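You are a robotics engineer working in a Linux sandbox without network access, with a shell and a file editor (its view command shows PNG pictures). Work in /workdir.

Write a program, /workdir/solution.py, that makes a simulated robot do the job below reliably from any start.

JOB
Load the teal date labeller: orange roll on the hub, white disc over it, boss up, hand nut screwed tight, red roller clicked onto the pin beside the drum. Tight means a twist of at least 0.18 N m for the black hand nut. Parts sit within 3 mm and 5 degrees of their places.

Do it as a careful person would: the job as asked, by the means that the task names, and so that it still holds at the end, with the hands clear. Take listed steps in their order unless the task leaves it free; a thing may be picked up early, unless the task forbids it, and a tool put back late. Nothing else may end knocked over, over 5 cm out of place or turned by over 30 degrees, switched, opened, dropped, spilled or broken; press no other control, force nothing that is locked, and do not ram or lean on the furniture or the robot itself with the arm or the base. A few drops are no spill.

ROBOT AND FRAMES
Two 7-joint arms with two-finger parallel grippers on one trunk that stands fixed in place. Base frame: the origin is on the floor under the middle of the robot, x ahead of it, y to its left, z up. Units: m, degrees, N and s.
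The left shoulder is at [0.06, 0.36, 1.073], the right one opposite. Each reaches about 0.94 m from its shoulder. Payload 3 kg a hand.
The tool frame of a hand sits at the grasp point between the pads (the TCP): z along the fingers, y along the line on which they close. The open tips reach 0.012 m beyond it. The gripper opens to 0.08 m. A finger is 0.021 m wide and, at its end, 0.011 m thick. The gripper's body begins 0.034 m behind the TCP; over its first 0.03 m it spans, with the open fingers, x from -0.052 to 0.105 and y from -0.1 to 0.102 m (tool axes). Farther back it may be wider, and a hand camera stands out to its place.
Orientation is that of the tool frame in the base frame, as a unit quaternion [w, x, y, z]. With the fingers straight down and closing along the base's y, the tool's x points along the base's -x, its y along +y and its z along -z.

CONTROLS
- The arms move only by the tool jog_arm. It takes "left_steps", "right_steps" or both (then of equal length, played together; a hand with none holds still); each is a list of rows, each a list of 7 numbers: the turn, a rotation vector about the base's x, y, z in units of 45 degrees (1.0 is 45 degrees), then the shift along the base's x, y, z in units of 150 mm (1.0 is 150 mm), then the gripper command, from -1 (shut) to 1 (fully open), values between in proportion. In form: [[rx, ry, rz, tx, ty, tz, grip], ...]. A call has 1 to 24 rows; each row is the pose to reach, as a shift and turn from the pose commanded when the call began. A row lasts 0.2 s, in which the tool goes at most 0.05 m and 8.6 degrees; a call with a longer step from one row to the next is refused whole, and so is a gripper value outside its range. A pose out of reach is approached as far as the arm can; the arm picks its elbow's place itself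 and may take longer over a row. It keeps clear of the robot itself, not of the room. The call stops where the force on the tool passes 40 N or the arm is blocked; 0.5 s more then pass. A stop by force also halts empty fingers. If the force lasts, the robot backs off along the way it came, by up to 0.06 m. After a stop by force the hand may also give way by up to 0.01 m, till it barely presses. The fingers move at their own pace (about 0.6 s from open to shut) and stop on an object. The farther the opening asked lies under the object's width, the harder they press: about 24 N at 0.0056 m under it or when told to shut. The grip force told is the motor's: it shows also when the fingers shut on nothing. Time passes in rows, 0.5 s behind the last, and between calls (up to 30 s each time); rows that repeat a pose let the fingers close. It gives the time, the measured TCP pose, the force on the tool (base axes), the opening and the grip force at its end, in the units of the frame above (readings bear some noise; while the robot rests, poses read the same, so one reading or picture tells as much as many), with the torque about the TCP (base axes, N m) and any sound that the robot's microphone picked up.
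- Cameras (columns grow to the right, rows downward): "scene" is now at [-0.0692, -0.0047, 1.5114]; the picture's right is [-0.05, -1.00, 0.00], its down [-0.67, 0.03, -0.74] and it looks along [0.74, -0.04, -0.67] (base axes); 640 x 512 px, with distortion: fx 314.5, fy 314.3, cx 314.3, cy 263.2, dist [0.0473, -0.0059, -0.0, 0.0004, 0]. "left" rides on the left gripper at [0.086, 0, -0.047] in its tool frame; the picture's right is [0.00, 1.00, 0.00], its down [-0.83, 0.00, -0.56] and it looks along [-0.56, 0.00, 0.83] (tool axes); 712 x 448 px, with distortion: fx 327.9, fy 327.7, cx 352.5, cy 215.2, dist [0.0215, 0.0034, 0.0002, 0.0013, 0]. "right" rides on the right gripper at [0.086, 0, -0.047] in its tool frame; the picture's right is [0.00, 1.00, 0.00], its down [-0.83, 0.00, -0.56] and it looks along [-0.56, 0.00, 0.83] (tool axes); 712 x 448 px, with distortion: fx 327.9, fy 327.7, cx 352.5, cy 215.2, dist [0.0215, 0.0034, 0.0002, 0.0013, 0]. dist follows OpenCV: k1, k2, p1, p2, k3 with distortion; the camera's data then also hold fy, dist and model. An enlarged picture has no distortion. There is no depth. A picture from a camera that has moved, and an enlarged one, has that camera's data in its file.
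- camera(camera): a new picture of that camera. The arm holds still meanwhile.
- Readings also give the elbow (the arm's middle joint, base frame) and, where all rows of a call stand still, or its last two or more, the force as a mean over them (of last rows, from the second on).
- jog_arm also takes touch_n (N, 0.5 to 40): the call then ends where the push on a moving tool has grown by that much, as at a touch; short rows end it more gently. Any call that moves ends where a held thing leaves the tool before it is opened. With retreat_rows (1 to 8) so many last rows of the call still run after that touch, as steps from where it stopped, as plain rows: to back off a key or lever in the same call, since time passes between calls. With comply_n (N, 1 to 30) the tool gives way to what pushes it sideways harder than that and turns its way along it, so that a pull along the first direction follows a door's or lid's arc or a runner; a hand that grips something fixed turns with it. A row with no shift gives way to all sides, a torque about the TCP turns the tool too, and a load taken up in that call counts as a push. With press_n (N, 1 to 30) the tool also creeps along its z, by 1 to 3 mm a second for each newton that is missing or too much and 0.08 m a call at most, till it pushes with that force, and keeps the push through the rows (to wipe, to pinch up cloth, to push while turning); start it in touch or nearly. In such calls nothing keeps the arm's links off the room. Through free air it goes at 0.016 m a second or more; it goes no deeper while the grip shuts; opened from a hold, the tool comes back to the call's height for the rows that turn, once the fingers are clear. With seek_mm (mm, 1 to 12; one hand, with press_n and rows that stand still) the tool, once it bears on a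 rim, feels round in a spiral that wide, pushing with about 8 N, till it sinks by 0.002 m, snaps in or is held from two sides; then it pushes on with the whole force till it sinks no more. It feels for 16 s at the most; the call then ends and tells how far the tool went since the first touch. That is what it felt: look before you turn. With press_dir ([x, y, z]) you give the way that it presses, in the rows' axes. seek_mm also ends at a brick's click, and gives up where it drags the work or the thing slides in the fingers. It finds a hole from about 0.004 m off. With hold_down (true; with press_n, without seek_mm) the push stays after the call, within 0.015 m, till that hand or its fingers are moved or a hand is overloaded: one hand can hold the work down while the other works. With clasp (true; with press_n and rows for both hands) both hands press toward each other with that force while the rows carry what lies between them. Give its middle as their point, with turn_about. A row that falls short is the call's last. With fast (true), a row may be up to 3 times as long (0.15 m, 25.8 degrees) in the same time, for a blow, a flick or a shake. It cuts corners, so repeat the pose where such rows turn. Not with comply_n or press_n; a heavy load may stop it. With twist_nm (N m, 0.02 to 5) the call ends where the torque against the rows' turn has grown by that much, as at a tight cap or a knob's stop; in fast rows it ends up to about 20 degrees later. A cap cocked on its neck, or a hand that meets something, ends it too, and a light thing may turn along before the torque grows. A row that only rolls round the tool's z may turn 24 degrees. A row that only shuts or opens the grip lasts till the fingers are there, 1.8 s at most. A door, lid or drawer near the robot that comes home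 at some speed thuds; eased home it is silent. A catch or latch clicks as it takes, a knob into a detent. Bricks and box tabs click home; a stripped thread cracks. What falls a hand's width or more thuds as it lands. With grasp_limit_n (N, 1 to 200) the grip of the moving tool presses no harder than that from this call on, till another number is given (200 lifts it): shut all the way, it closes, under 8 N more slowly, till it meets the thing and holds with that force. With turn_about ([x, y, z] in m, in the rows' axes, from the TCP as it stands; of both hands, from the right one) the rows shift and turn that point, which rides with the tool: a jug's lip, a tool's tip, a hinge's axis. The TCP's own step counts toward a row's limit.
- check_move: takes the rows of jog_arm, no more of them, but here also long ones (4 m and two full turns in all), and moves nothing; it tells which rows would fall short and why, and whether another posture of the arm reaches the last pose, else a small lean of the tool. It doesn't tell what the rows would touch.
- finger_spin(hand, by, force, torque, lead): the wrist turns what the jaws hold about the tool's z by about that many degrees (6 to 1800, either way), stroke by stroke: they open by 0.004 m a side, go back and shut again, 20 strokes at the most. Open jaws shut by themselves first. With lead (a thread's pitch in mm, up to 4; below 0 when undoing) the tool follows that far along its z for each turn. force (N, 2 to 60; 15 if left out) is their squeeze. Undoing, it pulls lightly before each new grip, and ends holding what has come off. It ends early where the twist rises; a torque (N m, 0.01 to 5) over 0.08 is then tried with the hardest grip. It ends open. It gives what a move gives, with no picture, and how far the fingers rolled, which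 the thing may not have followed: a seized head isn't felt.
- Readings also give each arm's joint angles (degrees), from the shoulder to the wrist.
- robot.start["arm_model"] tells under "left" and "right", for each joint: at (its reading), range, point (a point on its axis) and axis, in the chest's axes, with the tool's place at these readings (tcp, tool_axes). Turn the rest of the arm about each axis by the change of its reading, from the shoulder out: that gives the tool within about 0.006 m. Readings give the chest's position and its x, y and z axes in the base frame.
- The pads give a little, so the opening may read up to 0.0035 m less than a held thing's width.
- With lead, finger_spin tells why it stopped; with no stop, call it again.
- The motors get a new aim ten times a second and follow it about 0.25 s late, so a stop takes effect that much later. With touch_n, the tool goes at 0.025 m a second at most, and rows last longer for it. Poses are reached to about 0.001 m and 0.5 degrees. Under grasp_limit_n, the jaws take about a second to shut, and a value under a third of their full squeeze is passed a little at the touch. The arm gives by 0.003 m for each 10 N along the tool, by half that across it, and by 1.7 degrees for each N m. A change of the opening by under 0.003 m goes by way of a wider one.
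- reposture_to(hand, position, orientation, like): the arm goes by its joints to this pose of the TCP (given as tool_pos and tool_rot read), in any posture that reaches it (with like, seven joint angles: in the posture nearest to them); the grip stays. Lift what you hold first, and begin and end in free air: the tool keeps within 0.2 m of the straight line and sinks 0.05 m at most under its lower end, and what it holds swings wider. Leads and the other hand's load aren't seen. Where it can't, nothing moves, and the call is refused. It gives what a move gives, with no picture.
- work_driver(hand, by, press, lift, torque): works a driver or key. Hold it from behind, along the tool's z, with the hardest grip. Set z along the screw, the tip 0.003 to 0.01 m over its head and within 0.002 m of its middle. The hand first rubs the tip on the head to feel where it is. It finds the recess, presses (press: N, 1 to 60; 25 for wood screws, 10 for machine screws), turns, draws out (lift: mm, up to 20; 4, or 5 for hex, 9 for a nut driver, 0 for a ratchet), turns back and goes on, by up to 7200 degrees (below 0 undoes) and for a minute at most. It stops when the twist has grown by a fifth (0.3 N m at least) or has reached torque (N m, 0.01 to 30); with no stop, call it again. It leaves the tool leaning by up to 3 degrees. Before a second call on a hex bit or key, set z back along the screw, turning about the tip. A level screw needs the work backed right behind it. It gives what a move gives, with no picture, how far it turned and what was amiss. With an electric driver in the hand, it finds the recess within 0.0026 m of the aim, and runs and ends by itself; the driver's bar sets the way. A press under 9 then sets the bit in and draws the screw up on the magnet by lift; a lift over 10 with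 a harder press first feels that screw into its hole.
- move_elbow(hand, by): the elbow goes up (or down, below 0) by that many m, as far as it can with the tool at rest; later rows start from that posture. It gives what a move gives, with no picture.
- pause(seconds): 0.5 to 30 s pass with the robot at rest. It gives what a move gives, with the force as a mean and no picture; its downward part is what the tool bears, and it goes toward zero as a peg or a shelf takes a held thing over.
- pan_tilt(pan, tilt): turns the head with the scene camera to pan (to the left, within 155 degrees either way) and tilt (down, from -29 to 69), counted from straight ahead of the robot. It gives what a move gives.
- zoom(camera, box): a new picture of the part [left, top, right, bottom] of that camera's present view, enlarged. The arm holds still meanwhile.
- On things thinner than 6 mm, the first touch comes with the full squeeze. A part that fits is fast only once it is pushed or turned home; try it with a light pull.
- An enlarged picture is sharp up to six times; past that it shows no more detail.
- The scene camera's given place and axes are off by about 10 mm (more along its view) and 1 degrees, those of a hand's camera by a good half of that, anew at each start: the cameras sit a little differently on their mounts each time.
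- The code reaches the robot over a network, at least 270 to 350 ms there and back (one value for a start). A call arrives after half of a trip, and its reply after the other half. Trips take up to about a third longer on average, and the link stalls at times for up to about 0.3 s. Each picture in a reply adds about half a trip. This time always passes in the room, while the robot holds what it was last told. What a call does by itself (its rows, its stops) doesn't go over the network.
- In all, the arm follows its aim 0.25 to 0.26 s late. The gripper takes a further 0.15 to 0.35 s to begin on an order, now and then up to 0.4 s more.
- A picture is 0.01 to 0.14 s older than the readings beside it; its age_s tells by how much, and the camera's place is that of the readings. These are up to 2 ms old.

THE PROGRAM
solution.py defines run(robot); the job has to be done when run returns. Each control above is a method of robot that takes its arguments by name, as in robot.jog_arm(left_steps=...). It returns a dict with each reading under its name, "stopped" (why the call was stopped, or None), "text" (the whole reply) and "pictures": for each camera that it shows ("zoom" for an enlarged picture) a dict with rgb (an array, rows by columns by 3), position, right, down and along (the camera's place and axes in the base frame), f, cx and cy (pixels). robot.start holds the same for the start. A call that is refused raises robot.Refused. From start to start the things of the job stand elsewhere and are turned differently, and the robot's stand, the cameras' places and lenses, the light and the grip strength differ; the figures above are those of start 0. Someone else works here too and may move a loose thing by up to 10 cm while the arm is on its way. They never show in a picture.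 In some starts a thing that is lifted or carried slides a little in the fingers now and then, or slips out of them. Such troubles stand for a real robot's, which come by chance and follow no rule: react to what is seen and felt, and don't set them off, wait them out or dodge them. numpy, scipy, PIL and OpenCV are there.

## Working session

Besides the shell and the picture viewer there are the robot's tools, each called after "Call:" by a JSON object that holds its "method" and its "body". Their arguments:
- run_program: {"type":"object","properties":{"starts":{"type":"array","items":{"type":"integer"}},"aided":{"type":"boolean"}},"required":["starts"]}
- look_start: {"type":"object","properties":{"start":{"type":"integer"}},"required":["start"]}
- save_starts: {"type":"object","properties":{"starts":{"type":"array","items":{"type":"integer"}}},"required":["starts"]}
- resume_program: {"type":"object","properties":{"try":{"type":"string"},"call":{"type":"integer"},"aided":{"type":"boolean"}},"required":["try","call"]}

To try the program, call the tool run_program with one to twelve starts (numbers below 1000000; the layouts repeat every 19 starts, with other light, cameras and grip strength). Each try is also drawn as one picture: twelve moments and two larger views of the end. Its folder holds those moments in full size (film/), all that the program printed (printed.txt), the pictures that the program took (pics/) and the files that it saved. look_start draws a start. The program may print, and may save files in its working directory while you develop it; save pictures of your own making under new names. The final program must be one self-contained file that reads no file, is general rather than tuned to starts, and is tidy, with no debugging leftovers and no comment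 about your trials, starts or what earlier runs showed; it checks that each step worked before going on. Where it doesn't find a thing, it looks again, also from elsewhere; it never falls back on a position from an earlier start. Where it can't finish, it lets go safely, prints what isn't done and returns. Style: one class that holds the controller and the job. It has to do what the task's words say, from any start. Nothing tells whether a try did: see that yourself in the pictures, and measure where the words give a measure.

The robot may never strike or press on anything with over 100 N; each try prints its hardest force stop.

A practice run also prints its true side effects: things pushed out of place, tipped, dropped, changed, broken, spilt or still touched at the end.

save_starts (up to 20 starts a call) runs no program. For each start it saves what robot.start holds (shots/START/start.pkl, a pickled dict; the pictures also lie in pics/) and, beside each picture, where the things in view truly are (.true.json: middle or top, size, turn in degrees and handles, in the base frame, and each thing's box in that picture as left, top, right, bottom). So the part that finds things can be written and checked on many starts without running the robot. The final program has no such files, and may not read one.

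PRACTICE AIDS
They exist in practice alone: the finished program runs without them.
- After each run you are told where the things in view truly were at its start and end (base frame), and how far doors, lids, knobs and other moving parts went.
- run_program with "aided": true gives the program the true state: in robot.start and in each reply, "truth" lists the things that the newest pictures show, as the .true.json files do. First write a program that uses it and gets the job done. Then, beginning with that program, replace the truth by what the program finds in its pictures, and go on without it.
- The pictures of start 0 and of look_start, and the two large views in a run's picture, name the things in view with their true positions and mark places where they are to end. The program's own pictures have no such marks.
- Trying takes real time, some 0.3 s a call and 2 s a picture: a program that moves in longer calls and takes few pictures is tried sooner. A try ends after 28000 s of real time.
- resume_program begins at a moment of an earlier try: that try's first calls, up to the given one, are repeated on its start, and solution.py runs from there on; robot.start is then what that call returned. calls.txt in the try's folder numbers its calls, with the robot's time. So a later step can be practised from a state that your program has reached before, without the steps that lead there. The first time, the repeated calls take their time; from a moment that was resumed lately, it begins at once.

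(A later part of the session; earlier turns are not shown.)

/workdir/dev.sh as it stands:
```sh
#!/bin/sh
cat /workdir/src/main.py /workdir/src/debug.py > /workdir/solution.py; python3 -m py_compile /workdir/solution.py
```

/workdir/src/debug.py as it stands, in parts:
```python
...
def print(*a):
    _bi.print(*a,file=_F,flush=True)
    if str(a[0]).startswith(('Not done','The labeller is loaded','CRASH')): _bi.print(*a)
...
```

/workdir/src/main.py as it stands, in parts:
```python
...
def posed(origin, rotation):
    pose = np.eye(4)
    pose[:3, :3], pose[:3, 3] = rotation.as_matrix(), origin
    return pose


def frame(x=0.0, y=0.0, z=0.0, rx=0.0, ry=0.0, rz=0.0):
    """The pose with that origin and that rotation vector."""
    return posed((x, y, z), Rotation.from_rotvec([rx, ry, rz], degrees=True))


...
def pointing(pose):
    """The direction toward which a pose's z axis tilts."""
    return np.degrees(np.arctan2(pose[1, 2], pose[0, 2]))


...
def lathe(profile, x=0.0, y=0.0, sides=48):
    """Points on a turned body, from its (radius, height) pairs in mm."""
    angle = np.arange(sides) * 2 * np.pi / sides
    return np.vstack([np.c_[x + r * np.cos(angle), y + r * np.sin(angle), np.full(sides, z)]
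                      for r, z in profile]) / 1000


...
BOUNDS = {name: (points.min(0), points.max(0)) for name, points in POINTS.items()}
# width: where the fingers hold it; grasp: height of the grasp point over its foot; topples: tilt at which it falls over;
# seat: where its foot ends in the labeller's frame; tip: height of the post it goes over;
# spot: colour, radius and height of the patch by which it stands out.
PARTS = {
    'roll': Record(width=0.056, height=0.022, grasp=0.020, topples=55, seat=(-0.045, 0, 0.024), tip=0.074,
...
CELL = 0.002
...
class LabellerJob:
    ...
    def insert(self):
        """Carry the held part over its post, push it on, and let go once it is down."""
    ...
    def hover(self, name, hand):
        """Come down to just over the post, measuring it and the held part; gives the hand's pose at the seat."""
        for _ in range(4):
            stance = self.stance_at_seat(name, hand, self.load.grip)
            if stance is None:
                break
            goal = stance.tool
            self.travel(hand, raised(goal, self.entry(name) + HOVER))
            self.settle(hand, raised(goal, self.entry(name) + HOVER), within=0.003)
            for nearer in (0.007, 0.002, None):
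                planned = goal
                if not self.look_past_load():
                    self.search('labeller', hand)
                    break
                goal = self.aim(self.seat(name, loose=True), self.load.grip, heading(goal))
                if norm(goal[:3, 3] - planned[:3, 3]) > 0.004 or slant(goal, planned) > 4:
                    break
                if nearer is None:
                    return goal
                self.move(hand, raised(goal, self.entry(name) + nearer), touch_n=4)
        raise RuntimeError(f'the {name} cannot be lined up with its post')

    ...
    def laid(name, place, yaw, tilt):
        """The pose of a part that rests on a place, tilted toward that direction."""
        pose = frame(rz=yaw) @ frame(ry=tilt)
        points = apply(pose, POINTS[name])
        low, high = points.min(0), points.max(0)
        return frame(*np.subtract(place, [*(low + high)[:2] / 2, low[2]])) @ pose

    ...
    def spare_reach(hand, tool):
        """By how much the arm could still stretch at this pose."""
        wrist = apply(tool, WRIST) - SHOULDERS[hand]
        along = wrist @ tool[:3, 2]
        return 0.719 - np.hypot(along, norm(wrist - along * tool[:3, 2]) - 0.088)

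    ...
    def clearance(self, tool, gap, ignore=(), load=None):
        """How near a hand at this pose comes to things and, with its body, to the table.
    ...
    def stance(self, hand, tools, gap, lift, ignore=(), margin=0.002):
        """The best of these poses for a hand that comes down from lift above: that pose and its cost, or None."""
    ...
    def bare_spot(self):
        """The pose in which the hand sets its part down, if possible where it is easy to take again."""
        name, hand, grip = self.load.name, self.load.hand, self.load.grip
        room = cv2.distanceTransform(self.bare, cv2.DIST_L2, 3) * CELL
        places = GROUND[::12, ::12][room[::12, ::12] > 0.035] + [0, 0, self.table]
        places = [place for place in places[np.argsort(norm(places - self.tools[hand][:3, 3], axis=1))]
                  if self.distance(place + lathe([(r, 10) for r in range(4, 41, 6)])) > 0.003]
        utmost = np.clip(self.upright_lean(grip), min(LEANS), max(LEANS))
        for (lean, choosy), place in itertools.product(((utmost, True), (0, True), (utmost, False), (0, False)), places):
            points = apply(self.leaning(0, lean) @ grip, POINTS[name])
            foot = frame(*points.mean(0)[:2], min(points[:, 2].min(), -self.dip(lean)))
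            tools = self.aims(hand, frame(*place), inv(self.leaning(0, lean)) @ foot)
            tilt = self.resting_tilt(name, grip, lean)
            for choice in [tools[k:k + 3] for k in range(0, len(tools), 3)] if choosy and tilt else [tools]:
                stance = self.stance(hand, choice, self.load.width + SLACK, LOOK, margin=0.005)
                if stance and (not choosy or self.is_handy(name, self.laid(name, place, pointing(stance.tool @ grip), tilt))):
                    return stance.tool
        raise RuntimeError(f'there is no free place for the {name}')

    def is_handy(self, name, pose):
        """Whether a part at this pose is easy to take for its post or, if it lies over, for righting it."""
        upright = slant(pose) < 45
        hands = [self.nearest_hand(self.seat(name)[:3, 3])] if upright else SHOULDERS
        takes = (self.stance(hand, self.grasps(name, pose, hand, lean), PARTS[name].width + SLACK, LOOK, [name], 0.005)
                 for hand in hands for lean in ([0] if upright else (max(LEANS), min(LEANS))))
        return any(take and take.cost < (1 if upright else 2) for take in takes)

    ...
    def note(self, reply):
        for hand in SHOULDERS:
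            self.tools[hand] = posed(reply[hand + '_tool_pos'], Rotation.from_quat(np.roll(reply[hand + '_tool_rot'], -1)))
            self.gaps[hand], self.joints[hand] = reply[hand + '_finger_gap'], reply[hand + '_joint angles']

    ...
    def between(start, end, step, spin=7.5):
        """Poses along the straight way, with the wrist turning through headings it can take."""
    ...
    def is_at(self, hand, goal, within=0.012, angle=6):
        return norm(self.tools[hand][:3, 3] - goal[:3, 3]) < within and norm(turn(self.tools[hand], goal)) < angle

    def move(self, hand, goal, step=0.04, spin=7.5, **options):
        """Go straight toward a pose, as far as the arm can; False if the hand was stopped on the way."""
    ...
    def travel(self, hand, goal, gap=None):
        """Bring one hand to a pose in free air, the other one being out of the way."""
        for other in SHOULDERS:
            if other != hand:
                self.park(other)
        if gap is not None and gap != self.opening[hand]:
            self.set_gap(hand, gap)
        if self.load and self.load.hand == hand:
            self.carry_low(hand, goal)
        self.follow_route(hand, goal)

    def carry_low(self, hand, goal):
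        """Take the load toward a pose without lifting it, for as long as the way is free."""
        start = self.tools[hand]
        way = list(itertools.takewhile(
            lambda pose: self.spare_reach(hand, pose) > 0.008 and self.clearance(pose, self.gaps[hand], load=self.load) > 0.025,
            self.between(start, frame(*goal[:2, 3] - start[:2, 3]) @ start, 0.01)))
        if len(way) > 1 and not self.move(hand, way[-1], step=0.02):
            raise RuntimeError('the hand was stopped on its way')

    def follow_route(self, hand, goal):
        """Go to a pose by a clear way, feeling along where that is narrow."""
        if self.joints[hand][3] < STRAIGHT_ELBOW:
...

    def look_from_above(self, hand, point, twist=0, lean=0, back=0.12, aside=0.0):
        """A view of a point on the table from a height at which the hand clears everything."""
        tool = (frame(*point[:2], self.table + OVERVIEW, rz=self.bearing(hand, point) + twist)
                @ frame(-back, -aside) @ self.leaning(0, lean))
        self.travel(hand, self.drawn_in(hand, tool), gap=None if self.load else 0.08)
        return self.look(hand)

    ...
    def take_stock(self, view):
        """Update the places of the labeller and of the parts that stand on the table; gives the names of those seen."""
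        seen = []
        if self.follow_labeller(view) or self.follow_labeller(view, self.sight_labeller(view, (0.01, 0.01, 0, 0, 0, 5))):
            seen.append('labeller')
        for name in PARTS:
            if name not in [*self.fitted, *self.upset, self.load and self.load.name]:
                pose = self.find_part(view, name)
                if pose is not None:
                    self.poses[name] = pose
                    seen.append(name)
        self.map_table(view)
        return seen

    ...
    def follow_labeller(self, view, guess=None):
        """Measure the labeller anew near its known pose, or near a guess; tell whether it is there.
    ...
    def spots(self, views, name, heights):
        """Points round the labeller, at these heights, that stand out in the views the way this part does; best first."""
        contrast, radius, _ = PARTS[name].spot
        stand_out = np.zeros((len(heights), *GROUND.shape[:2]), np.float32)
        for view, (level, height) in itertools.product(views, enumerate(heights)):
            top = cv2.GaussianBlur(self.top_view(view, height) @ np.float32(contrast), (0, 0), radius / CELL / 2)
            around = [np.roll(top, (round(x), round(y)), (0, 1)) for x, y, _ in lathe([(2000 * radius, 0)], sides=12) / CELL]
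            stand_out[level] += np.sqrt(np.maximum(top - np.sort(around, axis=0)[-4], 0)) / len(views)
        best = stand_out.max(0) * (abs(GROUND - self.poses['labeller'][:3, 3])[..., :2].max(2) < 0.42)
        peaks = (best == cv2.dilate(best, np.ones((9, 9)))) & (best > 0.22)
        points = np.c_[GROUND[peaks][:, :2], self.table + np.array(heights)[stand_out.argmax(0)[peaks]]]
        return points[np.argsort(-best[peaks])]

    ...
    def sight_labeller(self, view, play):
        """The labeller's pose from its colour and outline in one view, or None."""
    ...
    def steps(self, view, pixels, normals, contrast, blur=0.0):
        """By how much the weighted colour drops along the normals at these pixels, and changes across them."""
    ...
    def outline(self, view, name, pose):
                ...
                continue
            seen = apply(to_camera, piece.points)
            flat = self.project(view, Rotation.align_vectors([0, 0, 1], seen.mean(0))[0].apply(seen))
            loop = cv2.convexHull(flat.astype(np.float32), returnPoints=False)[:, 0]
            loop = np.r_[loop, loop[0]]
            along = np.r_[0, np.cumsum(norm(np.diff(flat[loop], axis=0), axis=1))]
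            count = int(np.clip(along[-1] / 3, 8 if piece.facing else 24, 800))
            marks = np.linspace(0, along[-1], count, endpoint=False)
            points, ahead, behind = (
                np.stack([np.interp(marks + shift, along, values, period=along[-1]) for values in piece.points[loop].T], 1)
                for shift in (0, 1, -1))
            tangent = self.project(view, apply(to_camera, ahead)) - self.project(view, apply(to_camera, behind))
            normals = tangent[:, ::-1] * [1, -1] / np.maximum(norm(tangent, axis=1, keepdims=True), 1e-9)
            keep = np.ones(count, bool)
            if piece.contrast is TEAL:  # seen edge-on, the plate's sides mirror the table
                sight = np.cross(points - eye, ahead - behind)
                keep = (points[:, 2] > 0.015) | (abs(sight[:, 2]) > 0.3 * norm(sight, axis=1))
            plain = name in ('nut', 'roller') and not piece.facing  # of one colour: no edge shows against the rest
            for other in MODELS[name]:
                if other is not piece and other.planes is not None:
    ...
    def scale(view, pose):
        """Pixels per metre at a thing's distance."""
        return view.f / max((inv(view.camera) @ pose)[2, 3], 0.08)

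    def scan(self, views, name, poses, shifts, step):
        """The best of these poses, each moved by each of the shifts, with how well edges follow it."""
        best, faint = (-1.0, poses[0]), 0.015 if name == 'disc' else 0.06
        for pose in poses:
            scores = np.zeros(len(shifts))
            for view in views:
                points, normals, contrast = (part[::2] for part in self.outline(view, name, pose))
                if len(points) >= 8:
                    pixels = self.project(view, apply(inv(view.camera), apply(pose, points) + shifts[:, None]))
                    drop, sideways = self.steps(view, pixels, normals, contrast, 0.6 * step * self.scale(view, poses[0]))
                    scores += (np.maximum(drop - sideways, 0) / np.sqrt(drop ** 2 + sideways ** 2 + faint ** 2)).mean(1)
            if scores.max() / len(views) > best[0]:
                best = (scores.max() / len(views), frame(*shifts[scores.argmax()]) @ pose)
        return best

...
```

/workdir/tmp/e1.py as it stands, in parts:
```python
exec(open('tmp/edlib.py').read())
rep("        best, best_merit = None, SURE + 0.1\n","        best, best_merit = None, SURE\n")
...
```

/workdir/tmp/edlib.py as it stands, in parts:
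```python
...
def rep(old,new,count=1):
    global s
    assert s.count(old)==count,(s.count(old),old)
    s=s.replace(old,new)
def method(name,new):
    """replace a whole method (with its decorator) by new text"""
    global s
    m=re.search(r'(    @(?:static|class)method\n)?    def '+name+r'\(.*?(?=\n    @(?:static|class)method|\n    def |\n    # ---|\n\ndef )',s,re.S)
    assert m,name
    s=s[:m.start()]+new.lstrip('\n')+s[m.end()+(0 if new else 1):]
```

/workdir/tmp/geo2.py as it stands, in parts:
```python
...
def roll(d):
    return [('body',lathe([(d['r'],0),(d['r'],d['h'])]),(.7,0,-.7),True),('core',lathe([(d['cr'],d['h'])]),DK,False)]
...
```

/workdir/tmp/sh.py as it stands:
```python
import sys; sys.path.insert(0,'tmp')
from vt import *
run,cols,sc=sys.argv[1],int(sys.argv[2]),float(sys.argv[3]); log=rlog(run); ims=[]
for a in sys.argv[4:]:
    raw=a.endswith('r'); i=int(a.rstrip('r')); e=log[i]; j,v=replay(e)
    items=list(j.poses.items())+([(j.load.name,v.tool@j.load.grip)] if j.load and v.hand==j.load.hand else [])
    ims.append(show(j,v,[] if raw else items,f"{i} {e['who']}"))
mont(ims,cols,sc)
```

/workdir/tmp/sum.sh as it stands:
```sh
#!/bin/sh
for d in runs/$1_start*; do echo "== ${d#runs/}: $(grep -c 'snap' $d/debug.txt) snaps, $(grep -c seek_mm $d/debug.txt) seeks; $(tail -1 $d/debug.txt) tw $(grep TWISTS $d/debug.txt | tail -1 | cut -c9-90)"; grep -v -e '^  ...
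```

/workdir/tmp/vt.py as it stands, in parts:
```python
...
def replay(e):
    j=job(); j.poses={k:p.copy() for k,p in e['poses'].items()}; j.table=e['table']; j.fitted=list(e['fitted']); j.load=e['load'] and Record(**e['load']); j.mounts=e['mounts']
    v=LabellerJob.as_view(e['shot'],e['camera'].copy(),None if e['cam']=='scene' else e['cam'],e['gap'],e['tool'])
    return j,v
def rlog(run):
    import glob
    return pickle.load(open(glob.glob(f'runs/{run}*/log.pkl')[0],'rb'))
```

```bash
cd /workdir && cat > tmp/e.py <<'E'
exec(open('tmp/edlib.py').read())
rep('''# width: where the fingers hold it; grasp: height of the grasp point over its foot; topples: tilt at which it falls over;
# seat: where its foot ends in the labeller's frame; tip: height of the post it goes over;
# spot: colour, radius and height of the patch by which it stands out.
''','''# width: where the fingers hold it; grasp: height of the grasp point over its foot; topples: tilt at which it falls;
# seat: where its foot ends in the labeller's frame; tip: height of the post that it goes over;
# spot: colour, radius and height of the patch by which it stands out.
''')
rep('''        for (lean, choosy), place in itertools.product(((utmost, True), (0, True), (utmost, False), (0, False)), places):
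''','''        for choosy, lean, place in itertools.product((True, False), (utmost, 0), places):
''')
rep('''                if stance and (not choosy or self.is_handy(name, self.laid(name, place, pointing(stance.tool @ grip), tilt))):
                    return stance.tool
''','''                if stance is None:
                    continue
                if not choosy or self.is_handy(name, self.laid(name, place, pointing(stance.tool @ grip), tilt)):
                    return stance.tool
''')
rep('''            self.tools[hand] = posed(reply[hand + '_tool_pos'], Rotation.from_quat(np.roll(reply[hand + '_tool_rot'], -1)))
''','''            rotation = Rotation.from_quat(np.roll(reply[hand + '_tool_rot'], -1))
            self.tools[hand] = posed(reply[hand + '_tool_pos'], rotation)
''')
method('carry_low','''
    def carry_low(self, hand, goal):
        """Take the load toward a pose without lifting it, for as long as the way is free."""
        start = end = self.tools[hand]
        for pose in self.between(start, frame(*goal[:2, 3] - start[:2, 3]) @ start, 0.01):
            if self.spare_reach(hand, pose) < 0.008 or self.clearance(pose, self.gaps[hand], load=self.load) < 0.025:
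                break
            end = pose
        if not self.is_at(hand, end) and not self.move(hand, end, step=0.02):
            raise RuntimeError('the hand was stopped on its way')
''')
rep('''        if self.follow_labeller(view) or self.follow_labeller(view, self.sight_labeller(view, (0.01, 0.01, 0, 0, 0, 5))):
''','''        if (self.follow_labeller(view)
                or self.follow_labeller(view, self.sight_labeller(view, (0.01, 0.01, 0, 0, 0, 5)))):
''')
rep('''        """Points round the labeller, at these heights, that stand out in the views the way this part does; best first."""
''','''        """Points round the labeller, at these heights, that stand out in the views as this part does; best first."""
''')
rep('''            around = [np.roll(top, (round(x), round(y)), (0, 1)) for x, y, _ in lathe([(2000 * radius, 0)], sides=12) / CELL]
''','''            around = [np.roll(top, shift, (0, 1)) for shift in circle]
''')
rep('''        stand_out = np.zeros((len(heights)''','''        circle = (lathe([(2000 * radius, 0)], sides=12)[:, :2] / CELL).round().astype(int)
        stand_out = np.zeros((len(heights)''')
rep('''            points, ahead, behind = (
                np.stack([np.interp(marks + shift, along, values, period=along[-1]) for values in piece.points[loop].T], 1)
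                for shift in (0, 1, -1))
''','''            points, ahead, behind = (
                np.stack([np.interp(marks + shift, along, axis, period=along[-1]) for axis in piece.points[loop].T], 1)
                for shift in (0, 1, -1))
''')
rep('''        best, faint = (-1.0, poses[0]), 0.015 if name == 'disc' else 0.06
''','''        best, faint = (-1.0, poses[0]), 0.015 if name == 'disc' else 0.06
''')
rep('''                    drop, sideways = self.steps(view, pixels, normals, contrast, 0.6 * step * self.scale(view, poses[0]))
''','''                    blur = 0.6 * step * self.scale(view, poses[0])
                    drop, sideways = self.steps(view, pixels, normals, contrast, blur)
''')
open('src/main.py','w').write(s)
E
python3 tmp/e.py; awk 'length>120{print FILENAME": "FNR": "length}' src/main.py; sed -i "s/^DROPS=.*/DROPS={}/" src/debug.py; ./dev.sh; cp src/main.py src/main_v6.py; python3 -m pyflakes src/main.py 2>&1 | head; export OMP_NUM_THREADS=1; python3 tmp/pl.py 5 6;  python3 tmp/sh.py 026_start2 2 0.6 14 15; python3 - <<'E'
import sys; sys.path.insert(0,'tmp')
from vt import *
log=rlog('026_start2'); e=[e for e in log if e['who']=='look_from_above'][10]; j,v=replay(e); print(j.take_stock(v))
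E
```

```text
python3.13: No module named pyflakes
5 5 None ['roll:r L7 x3 c2.2', 'disc:l L0 x-0 c5.2 RELAY', 'disc:r L7 x2 c0.8', 'nut:r L7 x2 c0.7'] 8.6s
['labeller', 'roll', 'disc', 'nut', 'roller']
```

Call:
{"method": "run_program", "body": {"starts": [100,101,102,103,104,105,106,107,108,109], "aided": true}}

```text
start 100: the program ran to its end; ended at 647 s after 355 calls; force stops 0; side effects: none; picture: runs/027_start100/film.png
truly, at the start (base frame, m): date labeller middle [0.791, -0.121, 0.887], turned 139.0 degrees; orange label roll middle [0.677, 0.087, 0.861], turned 53.0 degrees; white guide disc middle [0.803, 0.121, 0.858], turned -170.0 degrees; black hand nut middle [0.632, -0.233, 0.858], turned 59.0 degrees; red ink roller middle [0.749, -0.261, 0.87], turned 41.0 degrees; bench scale tare button middle [0.889, 0.225, 0.869], slid to -0.0 (shut 0.0, open 0.002); scale power switch middle [0.889, 0.338, 0.872], turned to -9.0 degrees (shut -9.0, open 9.0)
truly, at the end (base frame, m): date labeller middle [0.79, -0.122, 0.887], turned 138.0 degrees; orange label roll middle [0.823, -0.151, 0.885], turned 51.0 degrees; white guide disc middle [0.823, -0.151, 0.904], turned 155.0 degrees; black hand nut middle [0.823, -0.152, 0.921], turned 37.0 degrees; red ink roller middle [0.748, -0.114, 0.894], turned 52.0 degrees
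truly, parts that move: bench scale tare button slides from 0 (shut) to 2 (open) mm: -0 at the start, -0 to -0 on the way, -0 at the end; scale power switch turns from -9 (shut) to 9 (open) degrees: -9 at the start, -9 to -9 on the way, -9 at the end; ink pad lid turns from 0 (shut) to 175 (open) degrees: -0 at the start, -0 to -0 on the way, -0 at the end; printer power switch turns from -9 (shut) to 9 (open) degrees: -9 at the start, -9 to -9 on the way, -9 at the end
The labeller is loaded.

start 101: the program ran to its end; ended at 470 s after 241 calls; force stops 0; side effects: none; picture: runs/027_start101/film.png
truly, at the start (base frame, m): date labeller middle [0.644, -0.068, 0.887], turned 86.0 degrees; orange label roll middle [0.568, 0.119, 0.861], turned 34.0 degrees; white guide disc middle [0.764, -0.033, 0.858], turned 71.0 degrees; black hand nut middle [0.548, -0.071, 0.858], turned 170.0 degrees; red ink roller middle [0.776, -0.109, 0.87], turned -10.0 degrees; bench scale tare button middle [0.789, 0.225, 0.869], slid to -0.0 (shut 0.0, open 0.002); scale power switch middle [0.789, 0.338, 0.872], turned to -9.0 degrees (shut -9.0, open 9.0)
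truly, at the end (base frame, m): date labeller middle [0.643, -0.069, 0.887], turned 86.0 degrees; orange label roll middle [0.64, -0.114, 0.885], turned 13.0 degrees; white guide disc middle [0.639, -0.114, 0.904], turned 95.0 degrees; black hand nut middle [0.64, -0.114, 0.921], turned 121.0 degrees; red ink roller middle [0.624, -0.031, 0.894], turned 32.0 degrees
truly, parts that move: bench scale tare button slides from 0 (shut) to 2 (open) mm: -0 at the start, -0 to -0 on the way, -0 at the end; scale power switch turns from -9 (shut) to 9 (open) degrees: -9 at the start, -9 to -9 on the way, -9 at the end; ink pad lid turns from 0 (shut) to 175 (open) degrees: -0 at the start, -0 to -0 on the way, -0 at the end; print key slides from 0 (shut) to 3 (open) mm: -0 at the start, -0 to -0 on the way, -0 at the end
The labeller is loaded.

start 102: the program ran to its end; ended at 482 s after 253 calls; force stops 0; side effects: none; picture: runs/027_start102/film.png
truly, at the start (base frame, m): date labeller middle [0.641, 0.039, 0.887], turned 103.0 degrees; orange label roll middle [0.611, 0.33, 0.861], turned 52.0 degrees; white guide disc middle [0.744, 0.229, 0.858], turned -142.0 degrees; black hand nut middle [0.582, -0.111, 0.858], turned -107.0 degrees; red ink roller middle [0.508, -0.01, 0.87], turned 147.0 degrees; bench scale tare button middle [0.739, 0.375, 0.869], slid to -0.0 (shut 0.0, open 0.002); scale power switch middle [0.739, 0.488, 0.872], turned to -9.0 degrees (shut -9.0, open 9.0); bench scale middle [0.825, 0.43, 0.859], turned -90.0 degrees; goods-in card middle [0.832, 0.268, 0.85], turned -87.0 degrees
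truly, at the end (base frame, m): date labeller middle [0.64, 0.039, 0.887], turned 103.0 degrees; orange label roll middle [0.65, -0.005, 0.885], turned 9.0 degrees; white guide disc middle [0.65, -0.006, 0.904], turned -142.0 degrees; black hand nut middle [0.65, -0.005, 0.921], turned -122.0 degrees; red ink roller middle [0.611, 0.069, 0.894], turned 151.0 degrees
truly, parts that move: bench scale tare button slides from 0 (shut) to 2 (open) mm: -0 at the start, -0 to -0 on the way, -0 at the end; scale power switch turns from -9 (shut) to 9 (open) degrees: -9 at the start, -9 to -9 on the way, -9 at the end; ink pad lid turns from 0 (shut) to 175 (open) degrees: -0 at the start, -0 to -0 on the way, -0 at the end; print key slides from 0 (shut) to 3 (open) mm: -0 at the start, -0 to -0 on the way, -0 at the end; printer power switch turns from -9 (shut) to 9 (open) degrees: -9 at the start, -9 to -9 on the way, -9 at the end; printer lid latch slides from 0 (shut) to 7 (open) mm: -0 at the start, -0 to -0 on the way, -0 at the end; reader clear key slides from 0 (shut) to 3 (open) mm: -0 at the start, -0 to -0 on the way, -0 at the end
The labeller is loaded.

start 103: the program ran to its end; ended at 471 s after 249 calls; force stops 0; side effects: none; picture: runs/027_start103/film.png
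truly, at the start (base frame, m): date labeller middle [0.669, -0.026, 0.887], turned -96.0 degrees; orange label roll middle [0.686, 0.144, 0.861], turned -50.0 degrees; white guide disc middle [0.788, 0.051, 0.858], turned -85.0 degrees; black hand nut middle [0.645, -0.169, 0.858], turned 6.0 degrees; red ink roller middle [0.779, -0.047, 0.87], turned -13.0 degrees; bench scale tare button middle [0.839, 0.325, 0.869], slid to -0.0 (shut 0.0, open 0.002); goods-in card middle [0.905, 0.195, 0.85], turned -87.0 degrees; scale power switch middle [0.839, 0.438, 0.872], turned to -9.0 degrees (shut -9.0, open 9.0); bench scale middle [0.925, 0.38, 0.859], turned -90.0 degrees
truly, at the end (base frame, m): date labeller middle [0.669, -0.025, 0.887], turned -96.0 degrees; orange label roll middle [0.673, 0.02, 0.885], turned -64.0 degrees; white guide disc middle [0.673, 0.019, 0.904], turned -91.0 degrees; black hand nut middle [0.673, 0.02, 0.921], turned 73.0 degrees; red ink roller middle [0.687, -0.063, 0.894], turned -12.0 degrees
truly, parts that move: bench scale tare button slides from 0 (shut) to 2 (open) mm: -0 at the start, -0 to -0 on the way, -0 at the end; scale power switch turns from -9 (shut) to 9 (open) degrees: -9 at the start, -9 to -9 on the way, -9 at the end; ink pad lid turns from 0 (shut) to 175 (open) degrees: -0 at the start, -0 to -0 on the way, -0 at the end
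The labeller is loaded.

start 104: the program ran to its end; ended at 508 s after 262 calls; force stops 0; side effects: none; picture: runs/027_start104/film.png
truly, at the start (base frame, m): date labeller middle [0.66, 0.038, 0.887], turned -165.0 degrees; orange label roll middle [0.637, 0.2, 0.861], turned -48.0 degrees; white guide disc middle [0.739, 0.233, 0.858], turned -142.0 degrees; black hand nut middle [0.571, -0.113, 0.858], turned 84.0 degrees; red ink roller middle [0.797, -0.033, 0.87], turned 33.0 degrees; bench scale tare button middle [0.839, 0.375, 0.869], slid to -0.0 (shut 0.0, open 0.002)
truly, at the end (base frame, m): date labeller middle [0.661, 0.039, 0.887], turned -165.0 degrees; orange label roll middle [0.705, 0.051, 0.885], turned -69.0 degrees; white guide disc middle [0.704, 0.051, 0.904], turned -157.0 degrees; black hand nut middle [0.705, 0.051, 0.921], turned 69.0 degrees; red ink roller middle [0.632, 0.009, 0.894], turned 59.0 degrees
truly, parts that move: bench scale tare button slides from 0 (shut) to 2 (open) mm: -0 at the start, -0 to -0 on the way, -0 at the end; ink pad lid turns from 0 (shut) to 175 (open) degrees: -0 at the start, -0 to -0 on the way, -0 at the end; print key slides from 0 (shut) to 3 (open) mm: -0 at the start, -0 to -0 on the way, -0 at the end
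The labeller is loaded.

start 105: the program ran to its end; ended at 493 s after 249 calls; force stops 0; side effects: none; picture: runs/027_start105/film.png
truly, at the start (base frame, m): date labeller middle [0.551, -0.069, 0.887], turned -87.0 degrees; orange label roll middle [0.528, 0.103, 0.861], turned -37.0 degrees; white guide disc middle [0.672, -0.037, 0.858], turned 80.0 degrees; black hand nut middle [0.445, -0.057, 0.858], turned 146.0 degrees; red ink roller middle [0.638, -0.258, 0.87], turned 176.0 degrees; bench scale tare button middle [0.689, 0.225, 0.869], slid to -0.0 (shut 0.0, open 0.002); scale power switch middle [0.689, 0.338, 0.872], turned to -9.0 degrees (shut -9.0, open 9.0); goods-in card middle [0.755, 0.095, 0.85], turned -87.0 degrees; bench scale middle [0.775, 0.28, 0.859], turned -90.0 degrees; ink pad lid middle [0.913, 0.095, 0.866], turned to -0.0 degrees (shut 0.0, open 175.0)
truly, at the end (base frame, m): date labeller middle [0.551, -0.069, 0.887], turned -87.0 degrees; orange label roll middle [0.55, -0.024, 0.885], turned -47.0 degrees; white guide disc middle [0.55, -0.024, 0.904], turned 111.0 degrees; black hand nut middle [0.549, -0.024, 0.921], turned 142.0 degrees; red ink roller middle [0.575, -0.104, 0.894], turned -161.0 degrees
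truly, parts that move: bench scale tare button slides from 0 (shut) to 2 (open) mm: -0 at the start, -0 to -0 on the way, -0 at the end; scale power switch turns from -9 (shut) to 9 (open) degrees: -9 at the start, -9 to -9 on the way, -9 at the end; ink pad lid turns from 0 (shut) to 175 (open) degrees: -0 at the start, -0 to -0 on the way, -0 at the end; print key slides from 0 (shut) to 3 (open) mm: -0 at the start, -0 to -0 on the way, -0 at the end
The labeller is loaded.

start 106: the program ran to its end; ended at 486 s after 257 calls; force stops 0; side effects: none; picture: runs/027_start106/film.png
truly, at the start (base frame, m): date labeller middle [0.731, 0.002, 0.887], turned -147.0 degrees; orange label roll middle [0.659, 0.188, 0.861], turned 155.0 degrees; white guide disc middle [0.77, 0.218, 0.858], turned -100.0 degrees; black hand nut middle [0.658, -0.134, 0.858], turned -67.0 degrees; red ink roller middle [0.81, -0.129, 0.87], turned -148.0 degrees; bench scale tare button middle [0.889, 0.325, 0.869], slid to -0.0 (shut 0.0, open 0.002)
truly, at the end (base frame, m): date labeller middle [0.733, 0.003, 0.887], turned -148.0 degrees; orange label roll middle [0.771, 0.027, 0.885], turned 163.0 degrees; white guide disc middle [0.771, 0.026, 0.904], turned -115.0 degrees; black hand nut middle [0.771, 0.027, 0.921], turned -60.0 degrees; red ink roller middle [0.714, -0.035, 0.894], turned -138.0 degrees
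truly, parts that move: bench scale tare button slides from 0 (shut) to 2 (open) mm: -0 at the start, -0 to -0 on the way, -0 at the end; scale power switch turns from -9 (shut) to 9 (open) degrees: -9 at the start, -9 to -9 on the way, -9 at the end; ink pad lid turns from 0 (shut) to 175 (open) degrees: -0 at the start, -0 to -0 on the way, -0 at the end; print key slides from 0 (shut) to 3 (open) mm: -0 at the start, -0 to -0 on the way, -0 at the end
The labeller is loaded.

start 107: the program ran to its end; ended at 468 s after 236 calls; force stops 0; side effects: none; picture: runs/027_start107/film.png
truly, at the start (base frame, m): date labeller middle [0.716, 0.036, 0.887], turned -108.0 degrees; orange label roll middle [0.635, 0.344, 0.861], turned 152.0 degrees; white guide disc middle [0.724, 0.224, 0.858], turned -70.0 degrees; black hand nut middle [0.662, -0.113, 0.858], turned 58.0 degrees; red ink roller middle [0.719, -0.101, 0.87], turned -116.0 degrees
truly, at the end (base frame, m): date labeller middle [0.716, 0.037, 0.887], turned -108.0 degrees; orange label roll middle [0.73, 0.08, 0.885], turned 131.0 degrees; white guide disc middle [0.73, 0.08, 0.904], turned -86.0 degrees; black hand nut middle [0.73, 0.08, 0.921], turned 74.0 degrees; red ink roller middle [0.726, -0.004, 0.894], turned -110.0 degrees
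truly, parts that move: bench scale tare button slides from 0 (shut) to 2 (open) mm: -0 at the start, -0 to -0 on the way, -0 at the end; ink pad lid turns from 0 (shut) to 175 (open) degrees: -0 at the start, -0 to -0 on the way, -0 at the end; scale power switch turns from -9 (shut) to 9 (open) degrees: -9 at the start, -9 to -9 on the way, -9 at the end
The labeller is loaded.

start 108: the program ran to its end; ended at 496 s after 272 calls; force stops 0; side effects: none; picture: runs/027_start108/film.png
truly, at the start (base frame, m): date labeller middle [0.637, -0.047, 0.887], turned -85.0 degrees; orange label roll middle [0.609, 0.122, 0.861], turned 124.0 degrees; white guide disc middle [0.701, 0.179, 0.858], turned 165.0 degrees; black hand nut middle [0.672, -0.209, 0.858], turned 75.0 degrees; red ink roller middle [0.786, -0.202, 0.87], turned 148.0 degrees; bench scale tare button middle [0.789, 0.275, 0.869], slid to -0.0 (shut 0.0, open 0.002)
truly, at the end (base frame, m): date labeller middle [0.638, -0.045, 0.887], turned -85.0 degrees; orange label roll middle [0.634, -0.001, 0.885], turned 118.0 degrees; white guide disc middle [0.634, -0.001, 0.904], turned 149.0 degrees; black hand nut middle [0.634, 0.0, 0.921], turned 92.0 degrees; red ink roller middle [0.663, -0.079, 0.894], turned -174.0 degrees
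truly, parts that move: bench scale tare button slides from 0 (shut) to 2 (open) mm: -0 at the start, -0 to -0 on the way, -0 at the end; ink pad lid turns from 0 (shut) to 175 (open) degrees: -0 at the start, -0 to -0 on the way, -0 at the end; scale power switch turns from -9 (shut) to 9 (open) degrees: -9 at the start, -9 to -9 on the way, -9 at the end; print key slides from 0 (shut) to 3 (open) mm: -0 at the start, -0 to -0 on the way, -0 at the end; printer power switch turns from -9 (shut) to 9 (open) degrees: -9 at the start, -9 to -9 on the way, -9 at the end; printer lid latch slides from 0 (shut) to 7 (open) mm: -0 at the start, -0 to -0 on the way, -0 at the end
The labeller is loaded.

start 109: the program ran to its end; ended at 497 s after 259 calls; force stops 0; side effects: none; picture: runs/027_start109/film.png
truly, at the start (base frame, m): date labeller middle [0.618, -0.031, 0.887], turned 114.0 degrees; orange label roll middle [0.609, 0.153, 0.861], turned 51.0 degrees; white guide disc middle [0.705, 0.159, 0.858], turned -106.0 degrees; black hand nut middle [0.582, -0.199, 0.858], turned -89.0 degrees; red ink roller middle [0.758, -0.12, 0.87], turned -38.0 degrees; bench scale tare button middle [0.789, 0.275, 0.869], slid to -0.0 (shut 0.0, open 0.002); scale power switch middle [0.789, 0.388, 0.872], turned to -9.0 degrees (shut -9.0, open 9.0); bench scale middle [0.875, 0.33, 0.859], turned -90.0 degrees; goods-in card middle [0.855, 0.145, 0.85], turned -87.0 degrees
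truly, at the end (base frame, m): date labeller middle [0.617, -0.032, 0.887], turned 113.0 degrees; orange label roll middle [0.634, -0.074, 0.885], turned 36.0 degrees; white guide disc middle [0.634, -0.074, 0.904], turned -126.0 degrees; black hand nut middle [0.634, -0.074, 0.921], turned -104.0 degrees; red ink roller middle [0.582, -0.008, 0.894], turned -12.0 degrees
truly, parts that move: bench scale tare button slides from 0 (shut) to 2 (open) mm: -0 at the start, -0 to -0 on the way, -0 at the end; scale power switch turns from -9 (shut) to 9 (open) degrees: -9 at the start, -9 to -9 on the way, -9 at the end; ink pad lid turns from 0 (shut) to 175 (open) degrees: -0 at the start, -0 to -0 on the way, -0 at the end; print key slides from 0 (shut) to 3 (open) mm: -0 at the start, -0 to -0 on the way, -0 at the end; printer power switch turns from -9 (shut) to 9 (open) degrees: -9 at the start, -9 to -9 on the way, -9 at the end; printer lid latch slides from 0 (shut) to 7 (open) mm: -0 at the start, -0 to -0 on the way, -0 at the end
The labeller is loaded.
```

```bash
cd /workdir; ls; tmp/sum.sh 027; wc src/main.py
```

```text
__pycache__
dev.sh
pics
runs
shots
solution.py
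src
start0
tmp
== 027_start100: 1 snaps, 1 seeks; real 845 cpu 59 calls 355 sim 646.6 tw  [0.31, 0.29, 0.44]
      1 the roll is no longer where it was.
== 027_start101: 1 snaps, 0 seeks; real 687 cpu 55 calls 241 sim 470.3 tw  [0.1, 0.19, 0.25, 0.31, 0.41]
== 027_start102: 1 snaps, 0 seeks; real 710 cpu 53 calls 253 sim 482.1 tw  [0.12, 0.2, 0.21, 0.15, 0.34, 0.35]
      1 the roll is no longer where it was.
== 027_start103: 1 snaps, 0 seeks; real 700 cpu 49 calls 249 sim 471.2 tw  [0.09, 0.12, 0.1, 0.26, 0.37, 0.37]
== 027_start104: 1 snaps, 0 seeks; real 732 cpu 61 calls 262 sim 507.8 tw  [0.09, 0.16, 0.13, 0.13, 0.33, 0.22, 0.37]
      1 the roll is no longer where it was.
== 027_start105: 1 snaps, 0 seeks; real 728 cpu 60 calls 249 sim 493.3 tw  [0.15, 0.15, 0.09, 0.12, 0.34, 0.24, 0.51]
  LOAD nut change [-0.4  0.1 11.3] [-0.6 -2.3 -2.3] now [-1.   0.1 26.2]
== 027_start106: 1 snaps, 0 seeks; real 728 cpu 56 calls 257 sim 485.5 tw  [0.06, 0.1, 0.15, 0.24, 0.31, 0.28]
      1 the roll is no longer where it was.
== 027_start107: 1 snaps, 0 seeks; real 672 cpu 41 calls 236 sim 467.4 tw  [0.18, 0.1, 0.2, 0.17, 0.08, 0.27, 0.24, 0.39]
== 027_start108: 1 snaps, 1 seeks; real 717 cpu 53 calls 272 sim 496.4 tw  [0.11, 0.11, 0.2, 0.16, 0.27, 0.39]
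== 027_start109: 1 snaps, 0 seeks; real 717 cpu 52 calls 259 sim 496.7 tw  [0.11, 0.15, 0.18, 0.26, 0.25, 0.41]
  LOAD roll change [0.6 0.9 5.8] [ 0.2 -0.  -0. ] now [ 0.2  0.9 25.4]
 1293  8481 70826 src/main.py
```

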